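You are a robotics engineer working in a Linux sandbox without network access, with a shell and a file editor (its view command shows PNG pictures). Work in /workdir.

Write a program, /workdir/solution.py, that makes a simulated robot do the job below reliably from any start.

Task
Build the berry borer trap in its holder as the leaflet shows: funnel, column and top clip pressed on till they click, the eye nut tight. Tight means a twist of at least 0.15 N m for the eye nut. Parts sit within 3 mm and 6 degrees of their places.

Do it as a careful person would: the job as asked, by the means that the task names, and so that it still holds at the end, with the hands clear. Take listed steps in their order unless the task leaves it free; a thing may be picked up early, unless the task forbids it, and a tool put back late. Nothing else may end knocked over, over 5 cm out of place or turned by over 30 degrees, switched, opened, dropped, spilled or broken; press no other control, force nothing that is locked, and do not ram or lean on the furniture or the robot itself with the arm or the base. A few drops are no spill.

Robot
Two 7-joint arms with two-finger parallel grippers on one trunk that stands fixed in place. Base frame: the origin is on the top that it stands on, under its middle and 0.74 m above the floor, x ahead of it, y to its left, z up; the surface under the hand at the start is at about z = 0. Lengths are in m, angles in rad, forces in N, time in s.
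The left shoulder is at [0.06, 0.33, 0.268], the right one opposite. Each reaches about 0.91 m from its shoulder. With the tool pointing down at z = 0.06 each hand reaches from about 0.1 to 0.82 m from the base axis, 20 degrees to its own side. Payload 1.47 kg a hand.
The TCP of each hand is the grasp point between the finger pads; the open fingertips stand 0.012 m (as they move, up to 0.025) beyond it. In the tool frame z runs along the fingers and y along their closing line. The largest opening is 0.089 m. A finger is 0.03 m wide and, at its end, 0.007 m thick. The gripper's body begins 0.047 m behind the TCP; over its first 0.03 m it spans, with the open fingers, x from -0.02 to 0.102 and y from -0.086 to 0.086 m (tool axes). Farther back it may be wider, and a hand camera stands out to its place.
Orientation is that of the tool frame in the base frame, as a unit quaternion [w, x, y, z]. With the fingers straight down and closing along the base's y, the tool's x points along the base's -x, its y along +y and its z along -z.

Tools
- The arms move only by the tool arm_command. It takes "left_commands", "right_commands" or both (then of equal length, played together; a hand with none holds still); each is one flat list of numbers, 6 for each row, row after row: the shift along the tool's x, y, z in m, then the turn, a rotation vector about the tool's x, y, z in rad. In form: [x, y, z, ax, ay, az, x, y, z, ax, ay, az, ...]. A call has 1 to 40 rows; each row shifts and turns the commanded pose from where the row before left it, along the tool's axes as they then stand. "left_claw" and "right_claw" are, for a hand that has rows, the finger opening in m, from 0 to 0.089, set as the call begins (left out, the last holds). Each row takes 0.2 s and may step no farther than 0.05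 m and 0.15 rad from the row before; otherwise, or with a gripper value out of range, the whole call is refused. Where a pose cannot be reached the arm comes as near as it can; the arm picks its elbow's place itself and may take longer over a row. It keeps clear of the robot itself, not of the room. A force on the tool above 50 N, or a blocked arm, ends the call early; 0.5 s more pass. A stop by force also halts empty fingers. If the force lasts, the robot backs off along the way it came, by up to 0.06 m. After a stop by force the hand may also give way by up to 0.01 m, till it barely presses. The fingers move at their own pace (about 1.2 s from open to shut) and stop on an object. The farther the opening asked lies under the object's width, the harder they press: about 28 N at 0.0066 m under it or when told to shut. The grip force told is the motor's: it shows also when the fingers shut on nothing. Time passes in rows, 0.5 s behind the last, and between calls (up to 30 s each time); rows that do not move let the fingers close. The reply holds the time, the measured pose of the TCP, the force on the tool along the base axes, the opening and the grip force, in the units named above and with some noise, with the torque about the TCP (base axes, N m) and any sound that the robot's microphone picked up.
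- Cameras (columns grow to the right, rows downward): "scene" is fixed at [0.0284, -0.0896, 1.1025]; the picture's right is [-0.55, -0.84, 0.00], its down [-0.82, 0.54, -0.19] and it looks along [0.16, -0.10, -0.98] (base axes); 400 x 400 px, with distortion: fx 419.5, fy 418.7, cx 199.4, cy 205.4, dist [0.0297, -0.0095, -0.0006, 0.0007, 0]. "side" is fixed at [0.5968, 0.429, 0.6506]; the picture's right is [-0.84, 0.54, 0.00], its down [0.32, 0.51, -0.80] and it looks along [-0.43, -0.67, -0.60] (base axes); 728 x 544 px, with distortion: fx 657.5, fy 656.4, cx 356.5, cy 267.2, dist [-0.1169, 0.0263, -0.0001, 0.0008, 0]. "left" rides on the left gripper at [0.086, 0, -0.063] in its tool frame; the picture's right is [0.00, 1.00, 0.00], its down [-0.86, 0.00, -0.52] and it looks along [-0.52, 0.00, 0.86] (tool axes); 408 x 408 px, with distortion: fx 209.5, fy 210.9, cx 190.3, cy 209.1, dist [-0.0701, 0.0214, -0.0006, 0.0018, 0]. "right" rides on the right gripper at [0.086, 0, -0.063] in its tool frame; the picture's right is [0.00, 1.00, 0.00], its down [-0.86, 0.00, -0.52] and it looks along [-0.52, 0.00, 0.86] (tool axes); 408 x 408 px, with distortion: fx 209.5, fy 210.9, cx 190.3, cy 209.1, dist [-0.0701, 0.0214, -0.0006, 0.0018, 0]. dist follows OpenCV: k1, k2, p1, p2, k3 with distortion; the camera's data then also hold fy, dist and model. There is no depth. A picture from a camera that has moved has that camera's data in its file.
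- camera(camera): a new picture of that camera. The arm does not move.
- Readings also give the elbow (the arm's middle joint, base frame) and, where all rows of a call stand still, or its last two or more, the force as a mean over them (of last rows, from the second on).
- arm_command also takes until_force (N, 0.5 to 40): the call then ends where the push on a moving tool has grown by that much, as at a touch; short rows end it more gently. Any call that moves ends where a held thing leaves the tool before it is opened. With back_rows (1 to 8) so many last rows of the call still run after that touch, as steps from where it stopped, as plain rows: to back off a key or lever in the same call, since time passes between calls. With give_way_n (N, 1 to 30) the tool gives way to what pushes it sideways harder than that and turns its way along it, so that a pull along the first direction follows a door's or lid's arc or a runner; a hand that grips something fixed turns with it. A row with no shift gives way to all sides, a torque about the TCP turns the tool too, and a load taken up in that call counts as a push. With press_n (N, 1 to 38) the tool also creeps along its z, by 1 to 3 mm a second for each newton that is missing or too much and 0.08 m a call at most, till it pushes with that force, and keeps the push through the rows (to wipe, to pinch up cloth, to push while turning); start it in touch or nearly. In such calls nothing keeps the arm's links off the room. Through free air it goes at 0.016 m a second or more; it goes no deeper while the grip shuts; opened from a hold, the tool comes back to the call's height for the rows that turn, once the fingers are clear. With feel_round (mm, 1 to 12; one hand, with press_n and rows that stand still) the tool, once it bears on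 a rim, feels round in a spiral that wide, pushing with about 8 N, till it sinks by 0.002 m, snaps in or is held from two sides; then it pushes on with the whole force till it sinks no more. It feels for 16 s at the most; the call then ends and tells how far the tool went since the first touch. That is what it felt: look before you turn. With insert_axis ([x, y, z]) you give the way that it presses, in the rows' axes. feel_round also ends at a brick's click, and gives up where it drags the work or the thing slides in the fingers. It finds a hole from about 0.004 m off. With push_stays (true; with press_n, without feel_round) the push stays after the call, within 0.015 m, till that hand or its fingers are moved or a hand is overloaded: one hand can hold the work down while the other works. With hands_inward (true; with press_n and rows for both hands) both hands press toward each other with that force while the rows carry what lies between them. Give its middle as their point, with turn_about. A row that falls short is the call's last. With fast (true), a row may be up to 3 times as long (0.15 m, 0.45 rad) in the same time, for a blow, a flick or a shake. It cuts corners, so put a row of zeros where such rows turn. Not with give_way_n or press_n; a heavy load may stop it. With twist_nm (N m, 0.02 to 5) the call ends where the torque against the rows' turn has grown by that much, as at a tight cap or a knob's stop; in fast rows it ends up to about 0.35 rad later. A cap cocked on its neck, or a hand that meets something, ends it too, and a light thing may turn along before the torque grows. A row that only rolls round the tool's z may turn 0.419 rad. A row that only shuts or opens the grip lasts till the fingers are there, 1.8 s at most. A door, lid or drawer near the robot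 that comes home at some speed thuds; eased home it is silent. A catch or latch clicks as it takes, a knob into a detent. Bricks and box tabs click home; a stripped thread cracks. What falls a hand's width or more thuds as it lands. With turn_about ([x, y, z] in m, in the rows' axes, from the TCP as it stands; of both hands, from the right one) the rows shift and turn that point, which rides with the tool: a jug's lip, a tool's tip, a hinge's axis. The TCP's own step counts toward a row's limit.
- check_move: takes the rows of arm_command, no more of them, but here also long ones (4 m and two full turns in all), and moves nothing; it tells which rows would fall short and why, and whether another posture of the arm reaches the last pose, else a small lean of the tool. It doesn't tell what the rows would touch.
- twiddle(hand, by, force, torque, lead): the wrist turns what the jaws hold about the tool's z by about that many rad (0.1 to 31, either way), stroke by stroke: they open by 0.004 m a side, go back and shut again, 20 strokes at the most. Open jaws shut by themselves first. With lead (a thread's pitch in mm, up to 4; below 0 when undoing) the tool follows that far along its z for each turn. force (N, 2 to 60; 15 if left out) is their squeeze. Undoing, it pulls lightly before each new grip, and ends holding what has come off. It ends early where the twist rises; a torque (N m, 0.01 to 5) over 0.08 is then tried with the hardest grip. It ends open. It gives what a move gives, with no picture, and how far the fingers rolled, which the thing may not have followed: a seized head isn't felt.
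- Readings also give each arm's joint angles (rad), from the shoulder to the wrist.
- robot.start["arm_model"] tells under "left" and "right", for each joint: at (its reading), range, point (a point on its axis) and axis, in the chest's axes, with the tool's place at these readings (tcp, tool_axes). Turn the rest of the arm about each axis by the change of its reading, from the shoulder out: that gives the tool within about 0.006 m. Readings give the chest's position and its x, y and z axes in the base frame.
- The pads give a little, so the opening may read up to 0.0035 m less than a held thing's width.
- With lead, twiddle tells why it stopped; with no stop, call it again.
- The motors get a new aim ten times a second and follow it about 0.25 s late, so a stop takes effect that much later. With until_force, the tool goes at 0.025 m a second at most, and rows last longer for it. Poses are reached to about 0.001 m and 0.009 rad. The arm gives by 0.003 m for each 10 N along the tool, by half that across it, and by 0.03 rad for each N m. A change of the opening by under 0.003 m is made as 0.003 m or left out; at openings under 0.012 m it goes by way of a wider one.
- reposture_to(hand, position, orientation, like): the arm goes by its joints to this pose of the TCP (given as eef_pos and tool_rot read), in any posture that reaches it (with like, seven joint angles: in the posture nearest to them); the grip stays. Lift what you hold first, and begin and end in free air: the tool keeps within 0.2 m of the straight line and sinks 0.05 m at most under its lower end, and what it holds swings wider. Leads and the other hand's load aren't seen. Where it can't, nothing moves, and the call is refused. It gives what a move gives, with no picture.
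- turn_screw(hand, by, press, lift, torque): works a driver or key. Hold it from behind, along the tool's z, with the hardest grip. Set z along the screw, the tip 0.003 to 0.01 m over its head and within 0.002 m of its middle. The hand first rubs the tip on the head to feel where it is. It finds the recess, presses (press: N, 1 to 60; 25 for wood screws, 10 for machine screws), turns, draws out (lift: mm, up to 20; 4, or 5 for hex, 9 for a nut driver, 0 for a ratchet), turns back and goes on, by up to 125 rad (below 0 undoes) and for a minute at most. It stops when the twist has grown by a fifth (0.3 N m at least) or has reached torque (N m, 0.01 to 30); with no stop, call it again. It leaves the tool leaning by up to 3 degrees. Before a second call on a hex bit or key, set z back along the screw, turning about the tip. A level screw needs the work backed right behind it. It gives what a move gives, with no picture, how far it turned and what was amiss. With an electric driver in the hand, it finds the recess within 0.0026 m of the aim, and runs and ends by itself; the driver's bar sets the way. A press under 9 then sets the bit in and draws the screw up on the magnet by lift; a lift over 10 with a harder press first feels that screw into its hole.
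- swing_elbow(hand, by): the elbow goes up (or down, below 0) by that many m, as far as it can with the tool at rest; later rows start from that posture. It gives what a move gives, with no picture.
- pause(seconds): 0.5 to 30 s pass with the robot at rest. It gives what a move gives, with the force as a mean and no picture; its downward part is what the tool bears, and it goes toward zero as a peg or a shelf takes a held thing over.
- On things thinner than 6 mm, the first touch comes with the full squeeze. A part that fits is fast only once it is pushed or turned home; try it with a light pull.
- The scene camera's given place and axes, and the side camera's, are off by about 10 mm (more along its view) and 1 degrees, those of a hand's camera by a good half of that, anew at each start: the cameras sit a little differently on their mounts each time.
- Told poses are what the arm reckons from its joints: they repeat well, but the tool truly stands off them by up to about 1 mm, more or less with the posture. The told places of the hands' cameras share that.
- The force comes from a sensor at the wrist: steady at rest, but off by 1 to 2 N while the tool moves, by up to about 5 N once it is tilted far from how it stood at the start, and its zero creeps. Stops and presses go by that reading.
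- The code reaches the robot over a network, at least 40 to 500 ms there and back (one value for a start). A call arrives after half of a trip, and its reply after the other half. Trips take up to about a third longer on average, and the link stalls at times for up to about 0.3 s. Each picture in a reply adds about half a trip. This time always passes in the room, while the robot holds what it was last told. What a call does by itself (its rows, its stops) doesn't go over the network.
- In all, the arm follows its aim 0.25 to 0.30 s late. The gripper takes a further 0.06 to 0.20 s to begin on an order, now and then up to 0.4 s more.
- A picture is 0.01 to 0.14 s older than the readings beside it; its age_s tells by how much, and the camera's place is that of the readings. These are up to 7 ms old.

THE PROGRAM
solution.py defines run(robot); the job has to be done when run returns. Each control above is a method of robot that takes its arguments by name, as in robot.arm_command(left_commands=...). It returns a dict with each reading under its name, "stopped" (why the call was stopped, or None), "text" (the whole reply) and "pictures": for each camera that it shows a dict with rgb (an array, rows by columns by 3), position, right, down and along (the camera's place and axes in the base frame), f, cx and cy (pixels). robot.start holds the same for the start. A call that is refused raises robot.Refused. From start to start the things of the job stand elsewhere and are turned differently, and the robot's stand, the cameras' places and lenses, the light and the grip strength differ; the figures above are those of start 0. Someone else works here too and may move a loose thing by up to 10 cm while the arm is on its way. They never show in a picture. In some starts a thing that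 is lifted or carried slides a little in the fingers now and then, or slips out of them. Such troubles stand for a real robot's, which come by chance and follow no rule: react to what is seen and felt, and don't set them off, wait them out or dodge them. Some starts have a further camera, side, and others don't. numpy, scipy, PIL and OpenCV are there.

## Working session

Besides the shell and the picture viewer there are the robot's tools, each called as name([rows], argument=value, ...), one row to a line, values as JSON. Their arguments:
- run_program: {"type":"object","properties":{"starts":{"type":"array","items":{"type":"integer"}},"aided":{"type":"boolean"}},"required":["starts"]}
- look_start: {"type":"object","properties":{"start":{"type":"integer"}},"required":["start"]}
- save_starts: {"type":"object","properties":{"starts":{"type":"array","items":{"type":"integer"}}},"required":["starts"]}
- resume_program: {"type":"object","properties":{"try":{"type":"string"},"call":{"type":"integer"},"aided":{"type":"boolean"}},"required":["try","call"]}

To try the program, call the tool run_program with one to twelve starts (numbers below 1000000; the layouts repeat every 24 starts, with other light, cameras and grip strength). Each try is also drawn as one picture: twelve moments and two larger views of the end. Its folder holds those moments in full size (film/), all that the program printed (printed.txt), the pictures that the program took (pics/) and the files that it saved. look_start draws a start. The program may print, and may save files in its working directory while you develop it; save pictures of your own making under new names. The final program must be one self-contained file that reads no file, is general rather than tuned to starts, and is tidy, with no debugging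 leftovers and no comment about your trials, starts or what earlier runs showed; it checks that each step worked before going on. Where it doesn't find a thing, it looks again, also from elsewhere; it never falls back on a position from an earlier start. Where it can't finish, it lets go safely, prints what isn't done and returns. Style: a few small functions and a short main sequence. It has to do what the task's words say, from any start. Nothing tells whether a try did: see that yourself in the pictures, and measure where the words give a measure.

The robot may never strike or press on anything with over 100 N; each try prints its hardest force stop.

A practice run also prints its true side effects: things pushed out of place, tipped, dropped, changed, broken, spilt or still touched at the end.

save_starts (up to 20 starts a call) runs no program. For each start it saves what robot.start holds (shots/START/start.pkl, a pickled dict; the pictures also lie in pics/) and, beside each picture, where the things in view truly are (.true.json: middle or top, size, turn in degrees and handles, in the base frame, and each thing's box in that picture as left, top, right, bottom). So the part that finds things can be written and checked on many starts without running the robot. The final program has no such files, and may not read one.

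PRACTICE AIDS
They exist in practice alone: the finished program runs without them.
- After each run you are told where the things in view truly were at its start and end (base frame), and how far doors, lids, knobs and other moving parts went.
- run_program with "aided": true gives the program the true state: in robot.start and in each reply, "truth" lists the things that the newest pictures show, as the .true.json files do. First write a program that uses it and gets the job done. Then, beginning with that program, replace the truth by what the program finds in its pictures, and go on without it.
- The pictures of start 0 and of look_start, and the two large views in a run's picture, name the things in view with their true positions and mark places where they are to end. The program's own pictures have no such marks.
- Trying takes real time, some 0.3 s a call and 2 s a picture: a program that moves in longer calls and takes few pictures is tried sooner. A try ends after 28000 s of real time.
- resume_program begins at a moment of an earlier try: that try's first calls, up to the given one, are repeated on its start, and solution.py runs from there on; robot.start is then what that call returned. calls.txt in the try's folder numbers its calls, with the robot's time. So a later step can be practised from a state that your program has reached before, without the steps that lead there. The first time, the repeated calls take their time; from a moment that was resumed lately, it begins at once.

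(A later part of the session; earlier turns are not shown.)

```bash
cd /workdir && cat src/e_arms.py
```

```text
# ---------------------------------------------------------------- arms

CAMERA = pose((0.086, 0, -0.063), unit(np.array([[0, 1, 0], [-0.856, 0, -0.517], [-0.517, 0, 0.856]])).T)
NO_BALLS = np.zeros((0, 4))
SHY = 0.025  # m more that the links keep from the other arm on the way, lest the robot take a detour of its own


class Chain:
    """Kinematics of one arm, for many postures at once."""

    def __init__(self, start, hand):
        model = start["arm_model"][hand]
        chest = pose(start["chest position"], np.array(start["chest axes"]).T)
        self.at, (self.low, self.high) = np.array(model["at"]), np.array(model["range"]).T
        self.low[1::2] = -1.1, 0.35, 0.15  # shoulder, elbow and wrist keep off their singular postures
        self.points = apply(chest, np.array(model["point"]))
        self.axes = unit(np.array(model["axis"]) @ chest[:3, :3].T)
        self.tool = chest @ pose(model["tcp"], Rotation.from_matrix(np.array(model["tool_axes"]).T).as_matrix())
        x, y, _ = self.points[0]
        self.base = np.array([(x, y, z, 0.066) for z in (0, 0.05, 0.1, 0.15, 0.2)] + [(x - 0.075, y, 0.03, 0.035)])

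    def forward(self, q):
        """Tool poses, joint points and joint axes of the postures q."""
        R, t = np.tile(np.eye(3), (len(q), 1, 1)), np.zeros((len(q), 3))
        points, axes = np.empty((2, len(q), 7, 3))
        for i, angle in enumerate((q - self.at).T):
            points[:, i], axes[:, i] = R @ self.points[i] + t, R @ self.axes[i]
            R = R @ Rotation.from_rotvec(angle[:, None] * self.axes[i]).as_matrix()
            t = points[:, i] - R @ self.points[i]
        T = np.tile(np.eye(4), (len(q), 1, 1))
        T[:, :3, :3], T[:, :3, 3] = R, t
        return T @ self.tool, points, axes

    def spare(self, q):
        """How far each posture is from the nearest joint limit."""
        return np.minimum(q - self.low, self.high - q).min(-1)

    def solve(self, goals, q, rounds=10, swivel=None):
        """Postures near q that reach the goals, and whether they do; swivel draws the third joint to a value."""
        for i in range(rounds):
            T, points, axes = self.forward(q)
            error = np.c_[goals[:, :3, 3] - T[:, :3, 3], 0.3 * turn_of(goals @ T.transpose(0, 2, 1))][..., None]
            J = np.concatenate([np.cross(axes, T[:, None, :3, 3] - points), 0.3 * axes], 2).transpose(0, 2, 1)
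            wish = np.zeros((len(q), 7, 1))
            if swivel is not None and i < rounds - 6:
                wish[:, 2, 0] = swivel - q[:, 2]
            Jt = J.transpose(0, 2, 1)
            step = (wish + Jt @ np.linalg.solve(J @ Jt + 2e-4 * np.eye(6), error - J @ wish))[..., 0]
            q = q + step * np.minimum(1, 0.5 / (np.abs(step).max(1, keepdims=True) + 1e-9))
            if swivel is not None:
                q[:, 4::2] = (q[:, 4::2] + PI * (q[:, 5:6] > 0)) % (2 * PI) - PI
                q[:, 5] = np.abs(q[:, 5])
        return q, (np.linalg.norm(error[..., 0], axis=1) < MM) & (self.spare(q) > 0.07)

    def postures(self, goals):
        """Postures that reach the goals, with several swivels of the elbow, and their goals' indices."""
        index, swivel = np.repeat(np.arange(len(goals)), 3), np.tile([0, -0.6, 0.6], len(goals))
        wrist, sense = goals[index, :3, 3] - 0.25 * goals[index, :3, 2] - self.points[0], np.sign(self.axes[0, 2])
        q = np.tile([0, -0.2, 0, 1.8, 0, 1.4, 0], (len(index), 1))
        q[:, 0], q[:, 2] = (np.arctan2(wrist[:, 1], wrist[:, 0]) - 0.9 * swivel) * sense, swivel * sense
        roll = self.forward(q)[0][:, :3, :3].transpose(0, 2, 1) @ goals[index, :3, :3]
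        q[:, 6] = np.arctan2(roll[:, 1, 0] - roll[:, 0, 1], roll[:, 0, 0] + roll[:, 1, 1]) * sense
        q, good = self.solve(goals[index], q, 22, swivel * sense)
        return index[good], q[good]

    def links(self, q):
        """The tool poses, and balls that cover the shoulder and upper arm, the forearm, and the wrist."""
        T, p, a = self.forward(q)
        upper = [(p[:, 1] + s * a[:, 1], 0.068) for s in (-0.035, 0.035)]
        upper += [(p[:, 1] + s * (p[:, 3] - p[:, 1]), 0.085) for s in (0.35, 0.7)]
        fore = [(p[:, 3] + s * (p[:, 5] - p[:, 3]), r) for s, r in ((0, 0.1), (0.25, 0.1), (0.5, 0.085), (0.75, 0.08))]
        wrist = [(p[:, 5], 0.075)] + [(p[:, 6] - s * T[:, :3, 2], 0.055) for s in (0.1, 0.04)]
        return T, *(np.stack([np.c_[c, np.full(len(q), r)] for c, r in part], 1) for part in (upper, fore, wrist))


class Arm:
    """One arm with its gripper and its camera."""

    def __init__(self, cell, hand):
        self.cell, self.hand, self.chain, self.camera = cell, hand, Chain(cell.state, hand), Camera()
        self.aim = self.tool  # the commanded pose, from which rows count
        self.load = self.hold = None  # the held thing, and its pose in the tool frame
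        self.failures = []  # tool poses that it did not get to

    def reading(self, name):
        return np.array(self.cell.state[f"{self.hand}_{name}"])

    @property
    def other(self):
        return next(arm for arm in self.cell.arms if arm is not self)

    @property
    def tool(self):
        return pose(self.reading("eef_pos"), Rotation.from_quat(np.roll(self.reading("tool_rot"), -1)).as_matrix())

    @property
    def posture(self):
        return self.reading("joint angles")

    @property
    def width(self):
        return float(self.reading("width"))

    def tool_balls(self):
        balls = hand_balls(self.width)
        return np.vstack([balls, carried(self.hold, self.load.kind.shape.balls)]) if self.load else balls

    def body(self, q=None, tool_balls=None):
        """Balls that cover the arm, its hand and its load: as it stands, or in given postures."""
        T, *links = self.chain.links(self.posture[None] if q is None else q)
        balls = np.concatenate([*links, carried(T, self.tool_balls() if tool_balls is None else tool_balls)], 1)
        return balls[0] if q is None else balls

    def others_balls(self, beside):
        """The part of the other arm that cannot make way, and further balls."""
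        chain = self.other.chain
        return np.vstack([chain.base, [*chain.points[1], 0.11]] + ([] if beside is None else [beside]))

    def room(self, q, tool_balls, things, beside=None):
        """For each posture, the least distance to some things, to the robot itself and to further balls."""
        T, upper, fore, wrist = self.chain.links(q)
        hand = np.concatenate([wrist, carried(T, tool_balls)], 1)
        moving = np.concatenate([upper[:, 2:], fore, hand], 1)
        return np.min([room_among(moving, things), room_between(moving, self.others_balls(beside)),
                       room_between(hand, self.chain.base), room_between(hand, upper),
                       room_between(hand[:, 3:], fore[:, :3]) + 0.03], 0)

    def elbow_room(self, q):
        """For each posture, the least distance between the links of either arm and the other arm."""
        return np.minimum(room_between(self.body(q, NO_BALLS), self.other.body()),
                          room_between(self.body(q), self.other.body(tool_balls=NO_BALLS)))

    def reach(self, ways, tool_balls, things, costs=0.0, beside=None, count=60):
        """For the cheapest of some ways, the best posture to begin each, and the cost: infinite where there is none.

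        A way is a row of tool poses, short straight moves apart.
        """
        balls = np.broadcast_to(tool_balls, (len(ways), *tool_balls.shape[-2:]))
        best, totals, costs = np.zeros((len(ways), 7)), np.full(len(ways), np.inf), np.broadcast_to(costs, len(ways))
        tried = np.argsort(costs, kind="stable")[:np.isfinite(costs).sum()]
        for k in (1, 0)[-ways.shape[1]:]:
            hands = carried(ways[tried[:25 * count], k], balls[tried[:25 * count]])
            tried = tried[:25 * count][(room_among(hands, things, MM) > 0)
                                       & (room_between(hands, self.others_balls(beside)) > 0)]
        tried = tried[:count]
        if len(tried):
            index, q = self.chain.postures(ways[tried, 0])
            index, further, room, spare = tried[index], q, np.inf, np.inf
            for poses in np.moveaxis(ways[index], 1, 0) if len(q) else ():
                before, (further, good) = further, self.chain.solve(poses, further, 8)
                good &= np.abs(further - before).max(1) < 1
                room = np.minimum(room, np.where(good, self.room(further, balls[index], things, beside), -1))
                spare = np.minimum(spare, self.chain.spare(further))
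            cost = (0.4 * np.abs(q[:, 2]) + 0.1 * np.abs(q[:, 4]) + 0.03 * np.abs(q - self.posture).sum(1)
                    + 3 * np.maximum(0.3 - spare, 0) + np.where(room > 0, 0.004 / (room + 0.003), np.inf))
            order = np.argsort(-cost)
            best[index[order]], totals[index[order]] = q[order], cost[order]
        return best, totals + costs + self.doubts(ways)

    def doubts(self, ways):
        """A cost for each way that is like one that has failed."""
        gaps = [gap(ways, failed) for failed in self.failures]
        return sum(2 * ((distance < 0.02) & (angle < 0.3)).any(1) for distance, angle in gaps)

    def steer(self, goal, control, **arguments):
        """Call a control that takes the tool toward a pose; tells why the move was stopped, if it was."""
        stopped = self.cell.call(control, **arguments)["stopped"]
        self.aim = between(goal, self.tool, 0.3 if gap(goal, self.tool)[0] < 1.2 * MM and not stopped else 1)
        if self.load:
            self.load.pose = self.tool @ self.hold
        for arm in self.cell.arms:
            if arm.load and arm.width < MM:
                self.cell.lose(arm.load)
        return stopped

    def glide(self, goal, step=0.025, turn=0.1, **options):
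        """Move straight toward a pose, in rows of a given size; tells why the move was stopped, if it was."""
        distance, angle = gap(self.aim, goal)
        count = max(1, int(np.ceil(max(distance / step, angle / turn))))
        way = [between(self.aim, goal, i / count) for i in range(min(count, 40) + 1)]
        rows = [inv(a) @ b for a, b in zip(way, way[1:])]
        commands = {f"{self.hand}_commands": [round(float(v), 7) for row in rows for v in (*row[:3, 3], *turn_of(row))]}
        stopped = self.steer(way[-1], "arm_command", **commands, **options)
        if count > 40 and not stopped and gap(way[-1], self.tool)[0] < 5 * MM:
            return self.glide(goal, step, turn, **options)
        return stopped

    def move(self, goal):
        """Move straight to a pose through free air."""
        for _ in range(2):
            stopped = self.glide(goal)
            if stopped and "left the tool" not in stopped:  # which is also said of a thing that was only pressed on
                break
            if gap(goal, self.tool)[0] < 4 * MM:
                return
        self.failures.append(goal)
        raise Trouble(f"the {self.hand} hand did not get there ({stopped or 'out of reach'})")

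    def touch(self, goal, force, step=1.5 * MM):
        """Move slowly toward a pose, till something pushes back; tells whether it did."""
        return bool(self.glide(goal, step, until_force=force))

    def roll(self, goal, step, **options):
        """Roll about the tool's z, in steps of an angle, to a pose; tells whether the twist stopped it."""
        change = inv(self.aim) @ goal
        angle = np.sign(step) * ((np.sign(step) * turn_of(change)[2] + 1) % (2 * PI) - 1)
        count = max(1, int(np.ceil(angle / step)))
        shifts = [spin(Z, -angle * k / count)[:3, :3] @ change[:3, 3] / count for k in range(count)]
        commands = {f"{self.hand}_commands": np.ravel([(*way, 0, 0, angle / count) for way in shifts]).tolist()}
        return "torque" in (self.steer(goal, "arm_command", **commands, **options) or "")

    def open(self, width):
        if abs(width - self.width) > 1.5 * MM:
            self.glide(self.aim, **{f"{self.hand}_claw": float(np.clip(width, 0, WIDEST))})

    def back_off(self, part):
        """If the hand is close to something, or to where a part was, draw it straight up or back along the fingers."""
        poses = np.array([self.tool, shift(z=0.06) @ self.tool, self.tool @ shift(z=-0.05)])
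        things = self.cell.obstacles(part) + ([] if self.cell.carrier(part) else [part])
        room = room_among(carried(poses, self.tool_balls()), things, 0.02)
        if room.argmax():
            self.glide(poses[room.argmax()], 5 * MM, until_force=10)

    def leg_is_free(self, a, b, ends, rooms_at, berth):
        """Whether the joints may run straight from a to b; less room will do near the ends (x, y, z, rooms)."""
        q = np.linspace(a, b, int(np.abs(a - b).max() / 0.04) + 3)
        path = self.chain.forward(q)[0][:, :3, 3]
        astray = cdist(path, np.linspace(path[0], path[-1], 20)).min(1).max()
        if astray > 0.17 or path[:, 2].min() < min(path[0, 2], path[-1, 2]) - 0.04:
            return False
        need = np.minimum((0.15 * cdist(path, ends[:, :3])[..., None] + ends[:, 3:] - 2 * MM).min(1), berth)
        return (rooms_at(q) > need).all()

    def waypoints(self, ends, count):
        """Postures to travel by: the ends drawn back, up, inward and aside, and others scattered between them."""
        random, tools = self.cell.random, self.chain.forward(ends)[0]
        inward = np.array([0.35, self.chain.points[0, 1] / 2, 0])
        moved = [pose(rise * Z + pull * (inward - T[:3, 3] * [1, 1, 0])) @ T @ shift(z=-back) for T in tools
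                 for back, rise, pull in ((0, 0.05, 0), (0, 0.14, 0), (0.07, 0, 0), (0.12, 0.1, 0), (0, 0.2, 0.4))]
        some = np.maximum(random.integers(-len(ends), len(ends), count // 4), 0)
        moved += [pose(random.normal(0.04 * Z, 0.05)) @ T for T in tools[some]]
        q, good = self.chain.solve(np.array(moved), np.vstack([np.repeat(ends, 5, 0), ends[some]]))
        a, b = random.choice(q[:5], count), random.choice(q[5:5 * len(ends)], count)
        share, spread = random.uniform((-0.3, 0.1), (1.3, 0.55), (count, 2)).T[..., None]
        scattered = a + np.clip(share, 0, 1) * (b - a) + spread * random.normal(size=(count, 7))
        return np.vstack([q[good], scattered[self.chain.spare(scattered) > 0.07]])

    def run_joints(self, q):
        T = self.chain.forward(q[None])[0][0]
        quaternion = np.roll(Rotation.from_matrix(T[:3, :3]).as_quat(), 1)
        return self.steer(T, "reposture_to", hand=self.hand, position=T[:3, 3].tolist(),
                          orientation=quaternion.tolist(), like=q.tolist())

    def go_by_joints(self, q):
        """Go to a posture, and back if something is in the way; tells whether the robot agreed to go."""
        start, stopped = self.posture, None
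        try:
            stopped = self.run_joints(q)
            if not stopped:
                return True
            self.failures.append(self.tool)
            self.run_joints(start)
        except self.cell.robot.Refused:
            if not stopped:
                return False
        raise Trouble(f"the {self.hand} arm was stopped on its way ({stopped})")

    def travel(self, goals, costs, count, berth):
        """Take a short free way over so many waypoints to a cheap one of some postures; tells which, or None."""
        balls, things, beside = self.tool_balls(), self.cell.obstacles(self.load), self.other.body()

        def rooms_at(q):
            return np.c_[self.room(q, balls, things, beside), self.elbow_room(q) - SHY]

        nodes = np.vstack([self.posture, goals])
        ends = np.c_[self.chain.forward(nodes)[0][:, :3, 3], rooms_at(nodes)]
        costs = np.where(ends[1:, 3] > 0, 4 * costs, np.inf)
        ends, waypoints = ends[np.r_[True, ends[1:, 3] > 0]], self.waypoints(nodes, count)
        nodes = np.vstack([nodes, waypoints[rooms_at(waypoints)[:, 0] > 0.01]])
        lengths, here, free, refused = cdist(*[nodes * [1.5, 1.5, 1, 1, 0.6, 0.6, 0.3]] * 2) + 0.5, 0, set(), set()
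        for _ in range(3 * count):
            distances, before = dijkstra(lengths, indices=here, return_predecessors=True)
            totals = distances[1:len(goals) + 1] + costs
            way = [totals.argmin() + 1]
            if way == [here] or np.isinf(totals.min()):
                break
            while way[0] != here:
                way.insert(0, before[way[0]])
            leg = next((leg for leg in zip(way, way[1:]) if leg not in free), None)
            if leg and self.leg_is_free(*nodes[list(leg)], ends, rooms_at, berth):
                free.add(leg)
                continue
            if not leg and self.go_by_joints(nodes[way[1]]):
                here = way[1]
                continue
            if not leg:
                leg = here, way[1]
                if way[1] in refused:
                    lengths[:, way[1]] = np.inf
                    self.failures.append(self.chain.forward(nodes[way[1:2]])[0][0])
                refused.add(way[1])
            lengths[leg] = lengths[leg[::-1]] = np.inf
            lengths[:, list(leg)] += 0.15  # so that a hard goal is given up for an easier one
        return here - 1 if 0 < here <= len(goals) else None

    def make_room(self, q, way, margin):
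        """Have the other arm retire if it is within a margin of a way that begins in a posture."""
        wanted = self.body(self.chain.solve(way, np.tile(q, (len(way), 1)))[0]).reshape(-1, 4)
        if room_between(wanted, self.other.body()) < margin and not self.other.retire(wanted):
            self.retire()
            self.other.retire(wanted)

    def go_to_any(self, ways, costs=0.0, beside=None, tool_balls=None):
        """Go to the beginning of the most convenient of some ways; tells which, or None.

        The other arm makes room, unless the ways are to lead past given balls.
        """
        tool_balls, things = self.tool_balls() if tool_balls is None else tool_balls, self.cell.obstacles(self.load)
        for count, margin, berth in ((50, 0.045, 0.025), (400, 0.3, 0.01)):
            q, totals = self.reach(ways, tool_balls, things, costs, beside, count)
            if beside is None and np.isfinite(totals.min()):
                self.make_room(q[totals.argmin()], ways[totals.argmin()], margin)
                possible = np.where(np.isfinite(totals), costs, np.inf)
                q, totals = self.reach(ways, tool_balls, things, possible, self.other.body(), count)
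            best = np.argsort(totals)[:np.isfinite(totals).sum()]
            best = best[~np.tril(cdist(q[best, :6], q[best, :6]) < 0.3, -1).any(1)][:12]
            reached = self.travel(q[best], totals[best], count // 2 + 20, berth) if len(best) else None
            if reached is not None:
                return best[reached]
        return None

    def retire(self, wanted=NO_BALLS):
        """Go up and aside, out of the other arm's way and of the room that it wants; tells whether it did."""
        choices = np.array(list(itertools.product(range(-15, 106, 20), (0.3, 0.2), (0.35, 0.5), range(4))))
        side, base = np.sign(self.chain.points[0, 1]), self.chain.points[0] * [1, 1, 0]
        goals = np.array([pose(base, side * swing * DEG * Z) @ shift(out, 0, high) @ DOWN @ spin(Z, roll * PI / 2)
                          for swing, out, high, roll in choices])
        costs = np.abs(choices[:, :3] - (55, 0.3, 0.35)) @ (0.01, 2, 2)
        return self.go_to_any(goals[:, None], costs, np.vstack([self.other.body(), wanted])) is not None

    def look(self):
        robot = [self.chain.base, self.body(tool_balls=hand_balls(self.width)[:-2]),
                 self.other.chain.base, self.other.body(tool_balls=hand_balls(self.other.width))]
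        return View(self.cell.call("camera", camera=self.hand)["pictures"][self.hand], self.camera, np.vstack(robot))
```

```bash
cd /workdir && cat src/c_things.py && cat src/f_cell.py
```

```text
# ---------------------------------------------------------------- the gripper

WIDEST = 89 * MM
AJAR = 14 * MM  # how much wider than a thing the fingers open


def tip_depth(width):
    """How far the fingertips stand beyond the TCP at this opening."""
    return np.sqrt(0.055 ** 2 - (width / 2 - 0.009) ** 2) - 0.030


def hand_balls(width):
    """Balls (x, y, z, radius) that cover the gripper at each opening, in the tool frame; the last two, its camera."""
    width = np.asarray(width)
    finger = [(x, 3.5, -z, 3.5) for x in (-11.5, -4, 4, 11.5) for z in (3.5, 11, 19)]
    finger += [(x, 8, -z, 8) for x in (-7, 7) for z in (28, 40)] + [(0, 12, -52, 16), (0, 24, -70, 16)]
    finger = np.array(finger) * MM + np.stack([0 * width, width / 2, tip_depth(width), 0 * width], -1)[..., None, :]
    body = np.array([(0, y * side, z, r) for side in (1, -1) for y, z, r in ((20, -68, 24), (22, -95, 36))]
                    + [(0, 0, -130, 50), (-40, 0, -85, 28), (58, 0, -88, 14), (91, 0, -70, 22)]) * MM
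    return np.concatenate([finger, finger * [1, -1, 1, 1], np.broadcast_to(body, np.shape(width) + body.shape)], -2)


def working_hand(width):
    """Balls that cover the gripper as it shuts on a width, or lets go."""
    return np.concatenate([hand_balls(width)[..., :-8, :], hand_balls(width + AJAR)], -2)


def carried(poses, balls):
    """Balls given in a frame, at each pose of that frame."""
    centres = balls[..., :3] @ np.swapaxes(poses[..., :3, :3], -1, -2) + poses[..., None, :3, 3]
    return np.concatenate([centres, np.broadcast_to(balls[..., 3:], centres.shape[:-1] + (1,))], -1)


def room_between(balls, others):
    """The least distance between two sets of balls, for each row of them."""
    if others.ndim == 2:
        distances = cdist(others[:, :3], balls[..., :3].reshape(-1, 3)) - others[:, 3:]
        return (distances.min(0).reshape(balls.shape[:-1]) - balls[..., 3]).min(-1)
    offsets = balls[..., None, :3] - others[..., None, :, :3]
    return (np.sqrt(np.einsum("...i,...i", offsets, offsets)) - balls[..., 3:] - others[..., None, :, 3]).min((-1, -2))


def room_among(balls, things, enough=0.05):
    """The least distance between a set of balls and some things, for each row of balls."""
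    rows = balls.reshape(-1, *balls.shape[-2:])
    least = np.full(len(rows), enough)
    for thing in things:
        bulk, reach, open_rows = thing.kind.bulk, rows[..., 3] + thing.kind.berth, least > -0.01
        apart = cdist(apply(thing.pose, bulk.middle[None]), rows.reshape(-1, 4)[:, :3])
        room = apart.reshape(reach.shape) - bulk.radius - reach
        for distance in (bulk.box_distance, bulk.distance):
            near = (room < least[:, None]) & open_rows[:, None]
            if near.any():
                room[near] = np.maximum(room[near], distance(apply(inv(thing.pose), rows[near][:, :3])) - reach[near])
        np.minimum(least, room.min(1), out=least, where=open_rows)
    return least.reshape(balls.shape[:-2])


# ---------------------------------------------------------------- the things of the job

# A grip: the tool's pose in the thing's frame, and so on. In a rough one the thing may settle anyhow.
GRIP = np.dtype([("tool", float, (4, 4)), ("width", float), ("cost", float), ("rough", bool)])


@dataclass(eq=False)
class Kind:
    """A kind of thing, in its own frame: z up from its foot."""
    name: str
    shape: Shape
    colour: list = None
    symmetry: int = 4  # how many turns about z look alike
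    tilts: tuple = ((0, 0),)  # the ways it can lie, the usual one first: degrees about z, then degrees of tipping
    pinches: tuple = ()  # where fingers can hold it: (x, z, closing axis, width, bite, cost), in mm
    rolls: bool = False  # whether it can roll about z between the fingers
    reversible: bool = False  # whether it looks much the same end for end
    berth: float = 0.0  # how much wider the arms keep from it
    bulk: Shape = None  # what the arms keep from, where that is more than what is seen

    def __post_init__(self):
        self.bulk = self.bulk or self.shape

    @cached_property
    def rests(self):
        """Its poses at rest on the bench, with its middle over the origin."""
        turns = [spin(X, tip * DEG) @ spin(Z, about * DEG) @ pose(-self.shape.middle) for about, tip in self.tilts]
        return [shift(z=-apply(turn, self.bulk.corners)[:, 2].min()) @ turn for turn in turns]

    @cached_property
    def grips(self):
        """Grips from all sides of each pinch that leave the rest of the thing untouched."""
        grips = []
        for x, z, axis, width, bite, cost in self.pinches:
            across = unit(np.cross(axis, -Z))
            straight = pose((x * MM, 0, z * MM), np.c_[across, axis, np.cross(across, axis)])
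            for angle, flip, aside, share in itertools.product(range(0, 360, 15), spins(2), (0, -9, 9), (1, 0.55)):
                tip = straight @ spin(Y, angle * DEG) @ flip @ shift(aside * MM, 0, share * bite * MM)
                grips.append((tip @ shift(z=-tip_depth(width * MM)), width * MM,
                              cost + 0.04 * abs(aside) + 1.2 * (1 - share), False))
        grips = np.array(grips, GRIP)
        hands = [carried(grips["tool"] @ shift(z=-back), hand_balls(grips["width"] + wider))
                 for back, wider in ((0, 2 * MM), (0, AJAR), (12 * MM, AJAR), (25 * MM, AJAR))]
        return grips[room_among(np.concatenate(hands, 1), [Thing(self, np.eye(4))], 2 * MM) > 0.2 * MM]


@dataclass(eq=False)
class Thing:
    kind: Kind
    pose: np.ndarray

    @property
    def middle(self):
        return apply(self.pose, self.kind.shape.middle)

    @property
    def name(self):
        return self.kind.name


def besides(thing, things):
    return [other for other in things if other is not thing]


# Colours against the bench's, as logarithms of brightness, red to green and yellow to blue:
# the mean and the spread of each shade, the most telling shade first.
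WHITE = [((0.45, -0.1, -0.17), (0.45, 0.07, 0.08))]
BLACK = [((-0.6, -0.11, -0.2), (0.3, 0.07, 0.09)), ((-1.3, -0.06, -0.18), (0.35, 0.12, 0.11))]
STEEL = [((0.05, -0.18, -0.3), (0.45, 0.07, 0.1))]
GREEN = [((-0.3, -0.6, -0.05), (0.55, 0.22, 0.15))]
RED = [((-0.4, 0.85, 0.32), (0.5, 0.3, 0.2))]
YELLOW = [((-0.15, 0.07, 0.85), (0.5, 0.1, 0.3))]
WOOD = [((0.57, 0.015, 0.12), (0.22, 0.06, 0.07))]
DARK_WOOD = [((0.2, 0.15, 0.3), (0.3, 0.1, 0.13))]

HOLDER = Kind("holder", Shape(*tube(110, 51.6, (8, 33)), loft(SQUARE, (106, 0), (106, 8.1))), WOOD)
RACK = Kind("rack", Shape(box((-35, 35), (-90, 90), (0, 20))), DARK_WOOD, symmetry=2)
LEAFLET = Kind(
    "leaflet", Shape(apply(shift(0, -0.0962, 0.003) @ spin(X, 60.7 * DEG), box((-210, 210), (0, 302), (-2, 0)))),
    WHITE, symmetry=1, berth=3 * MM,
    bulk=Shape(np.array([box((-210, 210), (-97, 97), (0, 0))[0], box((-210, 210), (50, 56), (267, 267))[0]])))
JAR = Kind(
    "catch jar", Shape(*tube(50, 44.6, (0, 62)), loft(SQUARE, (48, 0), (48, 4))),
    WHITE, reversible=True, tilts=((0, 0), (0, 90), (0, 180)),
    pinches=((0, 50, Y, 50, 14, 0), (0, 14, Y, 50, 14, 0.5)))
STRAINER = Kind(
    "lift strainer", Shape(*tube(42, 36, (0, 9)), loft(SQUARE, (40, 0), (40, 2)),
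                           loft(ROUND, (6, 1), (6, 62)), loft(ROUND, (9, 61), (13, 63), (13, 76), (9, 78))),
    GREEN, rolls=True, tilts=((0, 0), (0, 102)),
    pinches=((0, 70, Y, 13, 8, 0), (0, 30, Y, 6, 10, 0.5), (0, 4.5, Y, 42, 8, 1)))
FUNNEL = Kind(
    "funnel", Shape(loft(SQUARE, (57, 0), (57, 14.4)), loft(DISC, (43, 14), (43, 23.6)),
                    loft(DISC, (43, 23.5), (134, 49.7)), loft(SQUARE, (26, 48), (26, 50)),
                    loft(SQUARE, (17, 49), (17, 66.4), (13.5, 68.2)),
                    *fourfold(box((0, 65.3), (-5, 5), (48.7, 50)), box((62.3, 65.3), (-4.8, 4.8), (49, 76)),
                              box((52, 65.3), (1.8, 4.8), (49, 76)), box((52, 65.3), (-4.8, -1.8), (49, 76)))),
    RED, tilts=((0, 0), (0, 52), (0, 180)),
    pinches=((0, 60, Y, 17, 8.5, 0), (0, 7, Y, 57, 6, 0.5)))
COLUMN = Kind(
    "column", Shape(*tube(24, 18.4, (0, 85)),
                    *fourfold(box((11, 18), (1.85, 4.85), (0, 73)), box((11, 18), (-4.85, -1.85), (0, 73)))),
    BLACK, reversible=True, tilts=((0, 90), (45, 90), (0, 0), (0, 180)),
    pinches=((0, 60, Y, 36, 10, 0), (0, 42, Y, 36, 10, 0.3), (0, 18, Y, 36, 10, 0.5),
             (0, 60, unit(X + Y), 34, 10, 1), (0, 22, unit(X + Y), 34, 10, 1.3)))
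VANE = Kind(
    "vane", Shape(box((-24.5, 24.5), (-1.5, 1.5), (0, 72))),
    RED, symmetry=2, tilts=((0, 90),),
    pinches=((0, 56, Y, 3, 12, 0), (0, 16, Y, 3, 12, 0.5), (0, 18, X, 49, 1.6, 1), (0, 54, X, 49, 1.6, 1)))
VIAL = Kind(
    "lure vial", Shape(loft(ROUND, (16, 0), (16, 42)), loft(ROUND, (14, 41), (14, 50.3), (10.6, 52))),
    YELLOW + WHITE, symmetry=12, reversible=True, tilts=((0, 0), (0, 90), (0, 180)),
    pinches=((0, 37, Y, 16, 7, 0), (0, 40, Y, 16, 4, 0.3), (0, 10, Y, 16, 7, 0.5)))
CLIP = Kind(
    "top clip", Shape(loft(SQUARE, (31, 0), (31, 33)), loft(ROUND, (6, 32), (6, 57)),
                      *fourfold(box((0, 28), (-4, 4), (0, 3.5)))),
    WHITE, rolls=True, tilts=((0, 0), (0, 112), (45, 90)),
    pinches=((0, 22, Y, 31, 12, 0), (0, 48, Y, 6, 8, 0.8)))
ROOF = Kind(
    "rain roof", Shape(loft(DISC, (136, 0), (136, 3), (38, 20)), loft(ROUND, (30, 19), (30, 31))),
    GREEN, symmetry=12, tilts=((0, 0), (0, 152), (0, 180)),
    pinches=((0, 27, Y, 30, 5.5, 0), (62, 1.9, unit(X + 2.9 * Z), 6, 4, 1.5)))
NUT = Kind(
    "eye nut", Shape(loft(ROUND, (22, 0), (22, 13)), *hoop(11, 6, 24.2)),
    STEEL, symmetry=2, rolls=True, tilts=((0, 110), (0, 0)),
    pinches=((0, 26, Y, 6, 9, 0), *[(0, 7, unit(X + k * 0.18 * Y), 22, 7, 0.5 + k * k) for k in (0, 1, -1)]))

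SLOT_PITCH = 36 * MM
SLOTS = [shift(0, (k - 1.5) * SLOT_PITCH, 4 * MM) for k in range(4)]
ROW = Kind("row of vanes", Shape(*[apply(slot, box((-24.5, 24.5), (-1.5, 1.5), (16, 72))) for slot in SLOTS]),
           RED, symmetry=2, bulk=RACK.shape)

BENCH = Kind("bench", Shape(box((-2000, 2000), (-2000, 2000), (-100, 0))))
BEHIND = Kind("whatever is behind the shoulders",
              Shape(*[box((-500, -170), y, (0, 2000)) for y in ((-900, -300), (300, 900))]))
CLUTTER = Kind("whatever is not yet found", Shape(box((250, 2000), (-2000, 2000), (0, 280))))
WALL = Kind("wall", Shape(box((-2000, 2000), (0, 300), (0, 650))))
MAST = Kind("camera mast", Shape(loft(ROUND, (104, 0), (104, 50), (70, 88)), box((-118, 55), (-27, 27), (82, 108)),
                                 apply(shift(-0.02, 0, 0.1) @ spin(Y, -0.38), box((-25, 25), (-22, 22), (0, 900)))),
            berth=5 * MM)


# ---------------------------------------------------------------- the work cell

class Cell:
    """The robot and what is known of its surroundings."""

    def __init__(self, robot):
        self.robot, self.state, self.sounds = robot, dict(robot.start), []
        self.random = np.random.default_rng(0)
        self.arms = [Arm(self, "left"), Arm(self, "right")]
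        self.room = [Thing(kind, np.eye(4)) for kind in (BENCH, BEHIND)]
        self.things = [Thing(MAST, np.eye(4))]  # all whose place is known
        self.trap = []  # the holder and the parts that are set
        self.slots = []  # the vanes' places in the rack

    def call(self, control, **arguments):
        reply = getattr(self.robot, control)(**arguments)
        self.state.update(reply)
        self.sounds += [line for line in reply["text"].splitlines() if line.startswith("heard")]
        return reply

    def heard(self, sound):
        return any(sound in line for line in self.sounds)

    def obstacles(self, but=None):
        return self.room + besides(but, self.things)

    def carrier(self, part):
        return next((arm for arm in self.arms if arm.load is part), None)

    def lose(self, part, why="is not where it was"):
        """Give up what is known of a part's place, so that it is sought anew."""
        for arm in self.arms:
            if arm.load is part:
                arm.load = None
        self.things.remove(part)
        raise Trouble(f"the {part.name} {why}")

    def look_at(self, target, distance, elevation, shunned=(), arms=None, beside=None):
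        """A new picture of a point, if one can be had: from about so far and high, across the shunned directions."""
        choices = np.array(list(itertools.product(np.arange(16) * PI / 8, elevation + np.array([0, -0.22, 0.22]),
                                                  distance * np.array([1, 1.25, 1.55]), np.arange(4) * PI / 2)))
        cameras = np.array([pose(target) @ spin(Z, azimuth) @ spin(X, PI / 2 + high) @ shift(z=-far) @ spin(Z, roll)
                            @ spin(X, -0.15) for azimuth, high, far, roll in choices])
        ways, sights = (cameras @ inv(CAMERA))[:, None], cameras[:, :3, 3] - target
        lines = np.insert(target + np.linspace(0.4, 1, 10)[:, None] * sights[:, None], 3, 0.015, axis=2)
        cosines = [unit(sights[:, :2]) @ unit(direction[:2] + 1e-9) for direction in shunned]
        costs = (2 * np.abs(choices[:, 1] - elevation) + 2 * (choices[:, 2] / distance - 1)
                 + sum(2 * cosine ** 2 + 2 * (cosine > 0.85) for cosine in cosines)
                 + 4 * (room_among(lines, self.things) < 0)
                 + (0 if beside is None else 4 * (room_between(lines, beside) < 0)))
        plans = []
        for arm in arms or self.arms:
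            own = costs + 0.5 * (1 - ways[:, 0, :3, 2] @ unit(target - arm.chain.points[1] - 0.3 * Z))
            plans.append((0 if arms else arm.reach(ways, arm.tool_balls(), self.obstacles(), own)[1].min(), arm, own))
        for _, arm, own in sorted(plans, key=FIRST):
            if arm.go_to_any(ways, own, beside) is not None:
                return [arm.look()]
        return []

    def look_round(self, target, distance, elevation):
        """New pictures of a point from three sides, less what is known in them."""
        views = []
        for _ in range(3):
            views += self.look_at(target, distance, elevation, [view.eye - target for view in views])
        return [view.without(self.things) for view in views]

    def seek(self, thing, places=()):
        """Look for a thing round where it was, then all over the bench; whatever may be it is looked at closely."""
        kind, last, views = thing.kind, thing.middle * [1, 1, 0], []
        stations = [np.array([x, y, 0]) for x in (0.15, 0.5) for y in (-0.55, -0.18, 0.2)]
        alike = [other for other in self.things if other.kind.berth or other.kind.colour is kind.colour]
        hiding = [apply(other.pose @ turn, np.array([25, 25, 55]) * MM)
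                  for other in alike if other.kind is FUNNEL for turn in spins(4)]
        for rounds, station in enumerate([last] + sorted(stations, key=lambda station: np.linalg.norm(station - last))):
            views += self.look_round(station, 0.32, 1.1)
            spots = [*likely_spots(kind, np.arange(0.01, 0.24, 0.02), views, alike)[:2],
                     *likely_spots(kind, [0.01], views, self.things)[:2 + rounds]]
            for where in (spots[:1], spots[1:], hiding):
                rating, found = best_sighting(kind, places, where, views, self.things)
                if rating > 0.1:
                    views += self.look_round(found.middle, 0.15 + kind.shape.radius, 0.9)
                    rating, found = best_sighting(kind, places, [found.middle], views, self.things)
                    if rating > max(0.26 - 0.02 * rounds, PLAUSIBLE):
                        thing.pose = found.pose
                        self.things.append(thing)
                        return thing
        raise Trouble(f"the {thing.name} is nowhere to be seen")

    def find(self, kind, views):
        """Find a thing that stands in its usual way in some pictures, else seek it."""
        best = 0.0, Thing(kind, shift(0.35, -0.15))
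        for result in usual_sightings(kind, views, self.things):
            best = max(best, result, key=FIRST)
            if best[0] > SURE:
                self.things.append(best[1])
                return best[1]
        return self.seek(best[1], [best[1].pose])

    def panorama(self, first_roll):
        """Pictures all round from high over the middle of the bench."""
        views = []
        for arm in self.arms:
            arm.glide(shift(z=0.4 - arm.tool[2, 3]) @ arm.aim)
        for roll, arm in itertools.product(spin(Z, first_roll) @ spins(4), self.arms):
            station = shift(0.32, 0.62 * arm.chain.points[0, 1], 0.4) @ roll @ DOWN
            arm.go_to_any(station[None, None], beside=arm.other.body())
            views.append(arm.look())
        for arm in self.arms:
            arm.camera.balance(views)
        return views

    def find_leaflet(self, views):
        """Add panoramas to the views till they show the leaflet, which faces the robot; a wall stands behind it."""
        for first_roll in (0.3, 1.1, 0.7):
            views += self.panorama(first_roll)
            for rating, leaflet in usual_sightings(LEAFLET, views, self.things):
                back = leaflet.pose[:3, 1]
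                if rating > PLAUSIBLE and leaflet.middle @ back > 0.1 and np.linalg.norm(leaflet.middle) < 0.8:
                    depth = max(leaflet.middle @ back + 0.13, *(arm.chain.points[0] @ back + 0.17 for arm in self.arms))
                    self.room.append(Thing(WALL, pose(depth * back, leaflet.pose[:3, :3])))
                    self.things.append(leaflet)
                    return leaflet
        raise Trouble("the leaflet is nowhere to be seen")

    def adjust(self, views, things, reaches):
        """Fit things on the bench and the cameras' mounts together."""
        slacks = [Slack(*ON_BENCH, pose(thing.middle), [thing]) for thing in things]
        fit(views, things, slacks + list(dict.fromkeys(view.camera for view in views)), self.things, reaches)

    def calibrate(self, arm, holder, views):
        """Find how a camera sits: add close pictures of the holder to the views, and fit them from many guesses."""
        for _ in range(2):
            views += self.look_at(holder.middle, 0.2, 1.0, [views[-1].eye - holder.middle], [arm])
        own, best = arm.camera.own(views), (0, np.zeros(6), holder.pose)
        for holder.pose in [holder.pose] * 16:
            arm.camera.found = best[1] + 0.7 * self.random.normal(size=6)
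            self.adjust(own, [holder], (14, 14, 10, 10, 7, 7, 4, 4, 2.5, 1.5))
            best = max(best, (agreement(holder, own, self.things)[0], arm.camera.found, holder.pose), key=FIRST)
        _, arm.camera.found, holder.pose = best
        for view in own:
            view.drift.found = np.zeros(6)

    def find_vanes(self, views):
        """Find the four vanes, as one row that may at first be seen a slot off, and their rack."""
        row = self.find(ROW, views)
        self.things.remove(row)
        rows = [sighting(ROW, row.pose @ shift(y=k * SLOT_PITCH), views, self.things) for k in range(-2, 3)]
        _, row = max(rows, key=FIRST)
        self.slots = [row.pose @ slot for slot in SLOTS]
        vanes = [Thing(VANE, slot) for slot in self.slots]
        racks = [Thing(RACK, row.pose @ shift(y=side * SLOT_PITCH / 2)) for side in (-1, 1)]
        self.things += vanes + [max(racks, key=lambda rack: agreement(rack, views, self.things + vanes)[0])]
        return vanes

    def survey(self, kinds):
        """Find the leaflet and the holder, calibrate the cameras, and find the parts."""
        views, clutter = [], Thing(CLUTTER, np.eye(4))
        self.room.append(clutter)
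        leaflet = self.find_leaflet(views)
        clutter.pose = shift(-0.3, 0, -0.19)
        holder = self.find(HOLDER, views)
        self.trap = [holder]
        for arm in self.arms:
            self.calibrate(arm, holder, views)
        search(leaflet, views, self.things, pose(leaflet.middle), 0.025, 0.07, ON_BENCH)
        vanes = self.find_vanes(views)
        parts = [self.find(kind, views) for kind in kinds]
        self.adjust(views, [holder] + parts, (2.5, 2.5, 1.5, 1.5))
        self.room.remove(clutter)
        return parts + vanes

    def see_again(self, part, views):
        """Fit a loose part to close pictures; tells whether it is there."""
        turn = PI if 0.2 < lean_of(part.pose) < PI - 0.2 else PI / max(part.kind.symmetry, 4)
        return search(part, views, self.things, pose(part.middle), 10 * MM, turn, ON_BENCH, 1.15) > PLAUSIBLE

    def trap_slacks(self):
        """The jar has play in the holder, and each part may sit a little off with all that it bears."""
        return [Slack(*((0.6 * MM, (0.5, 0.5, 1.5)) if thing.kind is JAR else (0.3 * MM, 0.2)), thing.pose,
                      self.trap[i:] if thing.kind in (JAR, FUNNEL, COLUMN, CLIP) else [thing])
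                for i, thing in enumerate(self.trap) if i]

    def see_load(self, arm, views):
        """Measure where a held part is against the trap, wherever it has slid; tells whether it was seen."""
        part = arm.load
        frame = pose(part.middle, (arm.tool @ spin(X, PI / 2))[:3, :3])
        fit(views, self.trap, self.trap_slacks(), self.things)
        rating = search(part, views, self.things, frame, 22 * MM, 0.7, IN_HAND, 1.15)
        if part.kind.rolls:
            rating = search(part, views, self.things, part.pose, 0, PI / part.kind.symmetry, (MM, (1, 1, 15)), 1.03)
        if rating < PLAUSIBLE:
            part.pose = arm.tool @ arm.hold
            return False
        fit(views, self.trap + [part], self.trap_slacks() + [Slack(*narrowed(IN_HAND), frame, [part])], self.things)
        arm.hold = inv(arm.tool) @ part.pose
        return True
```

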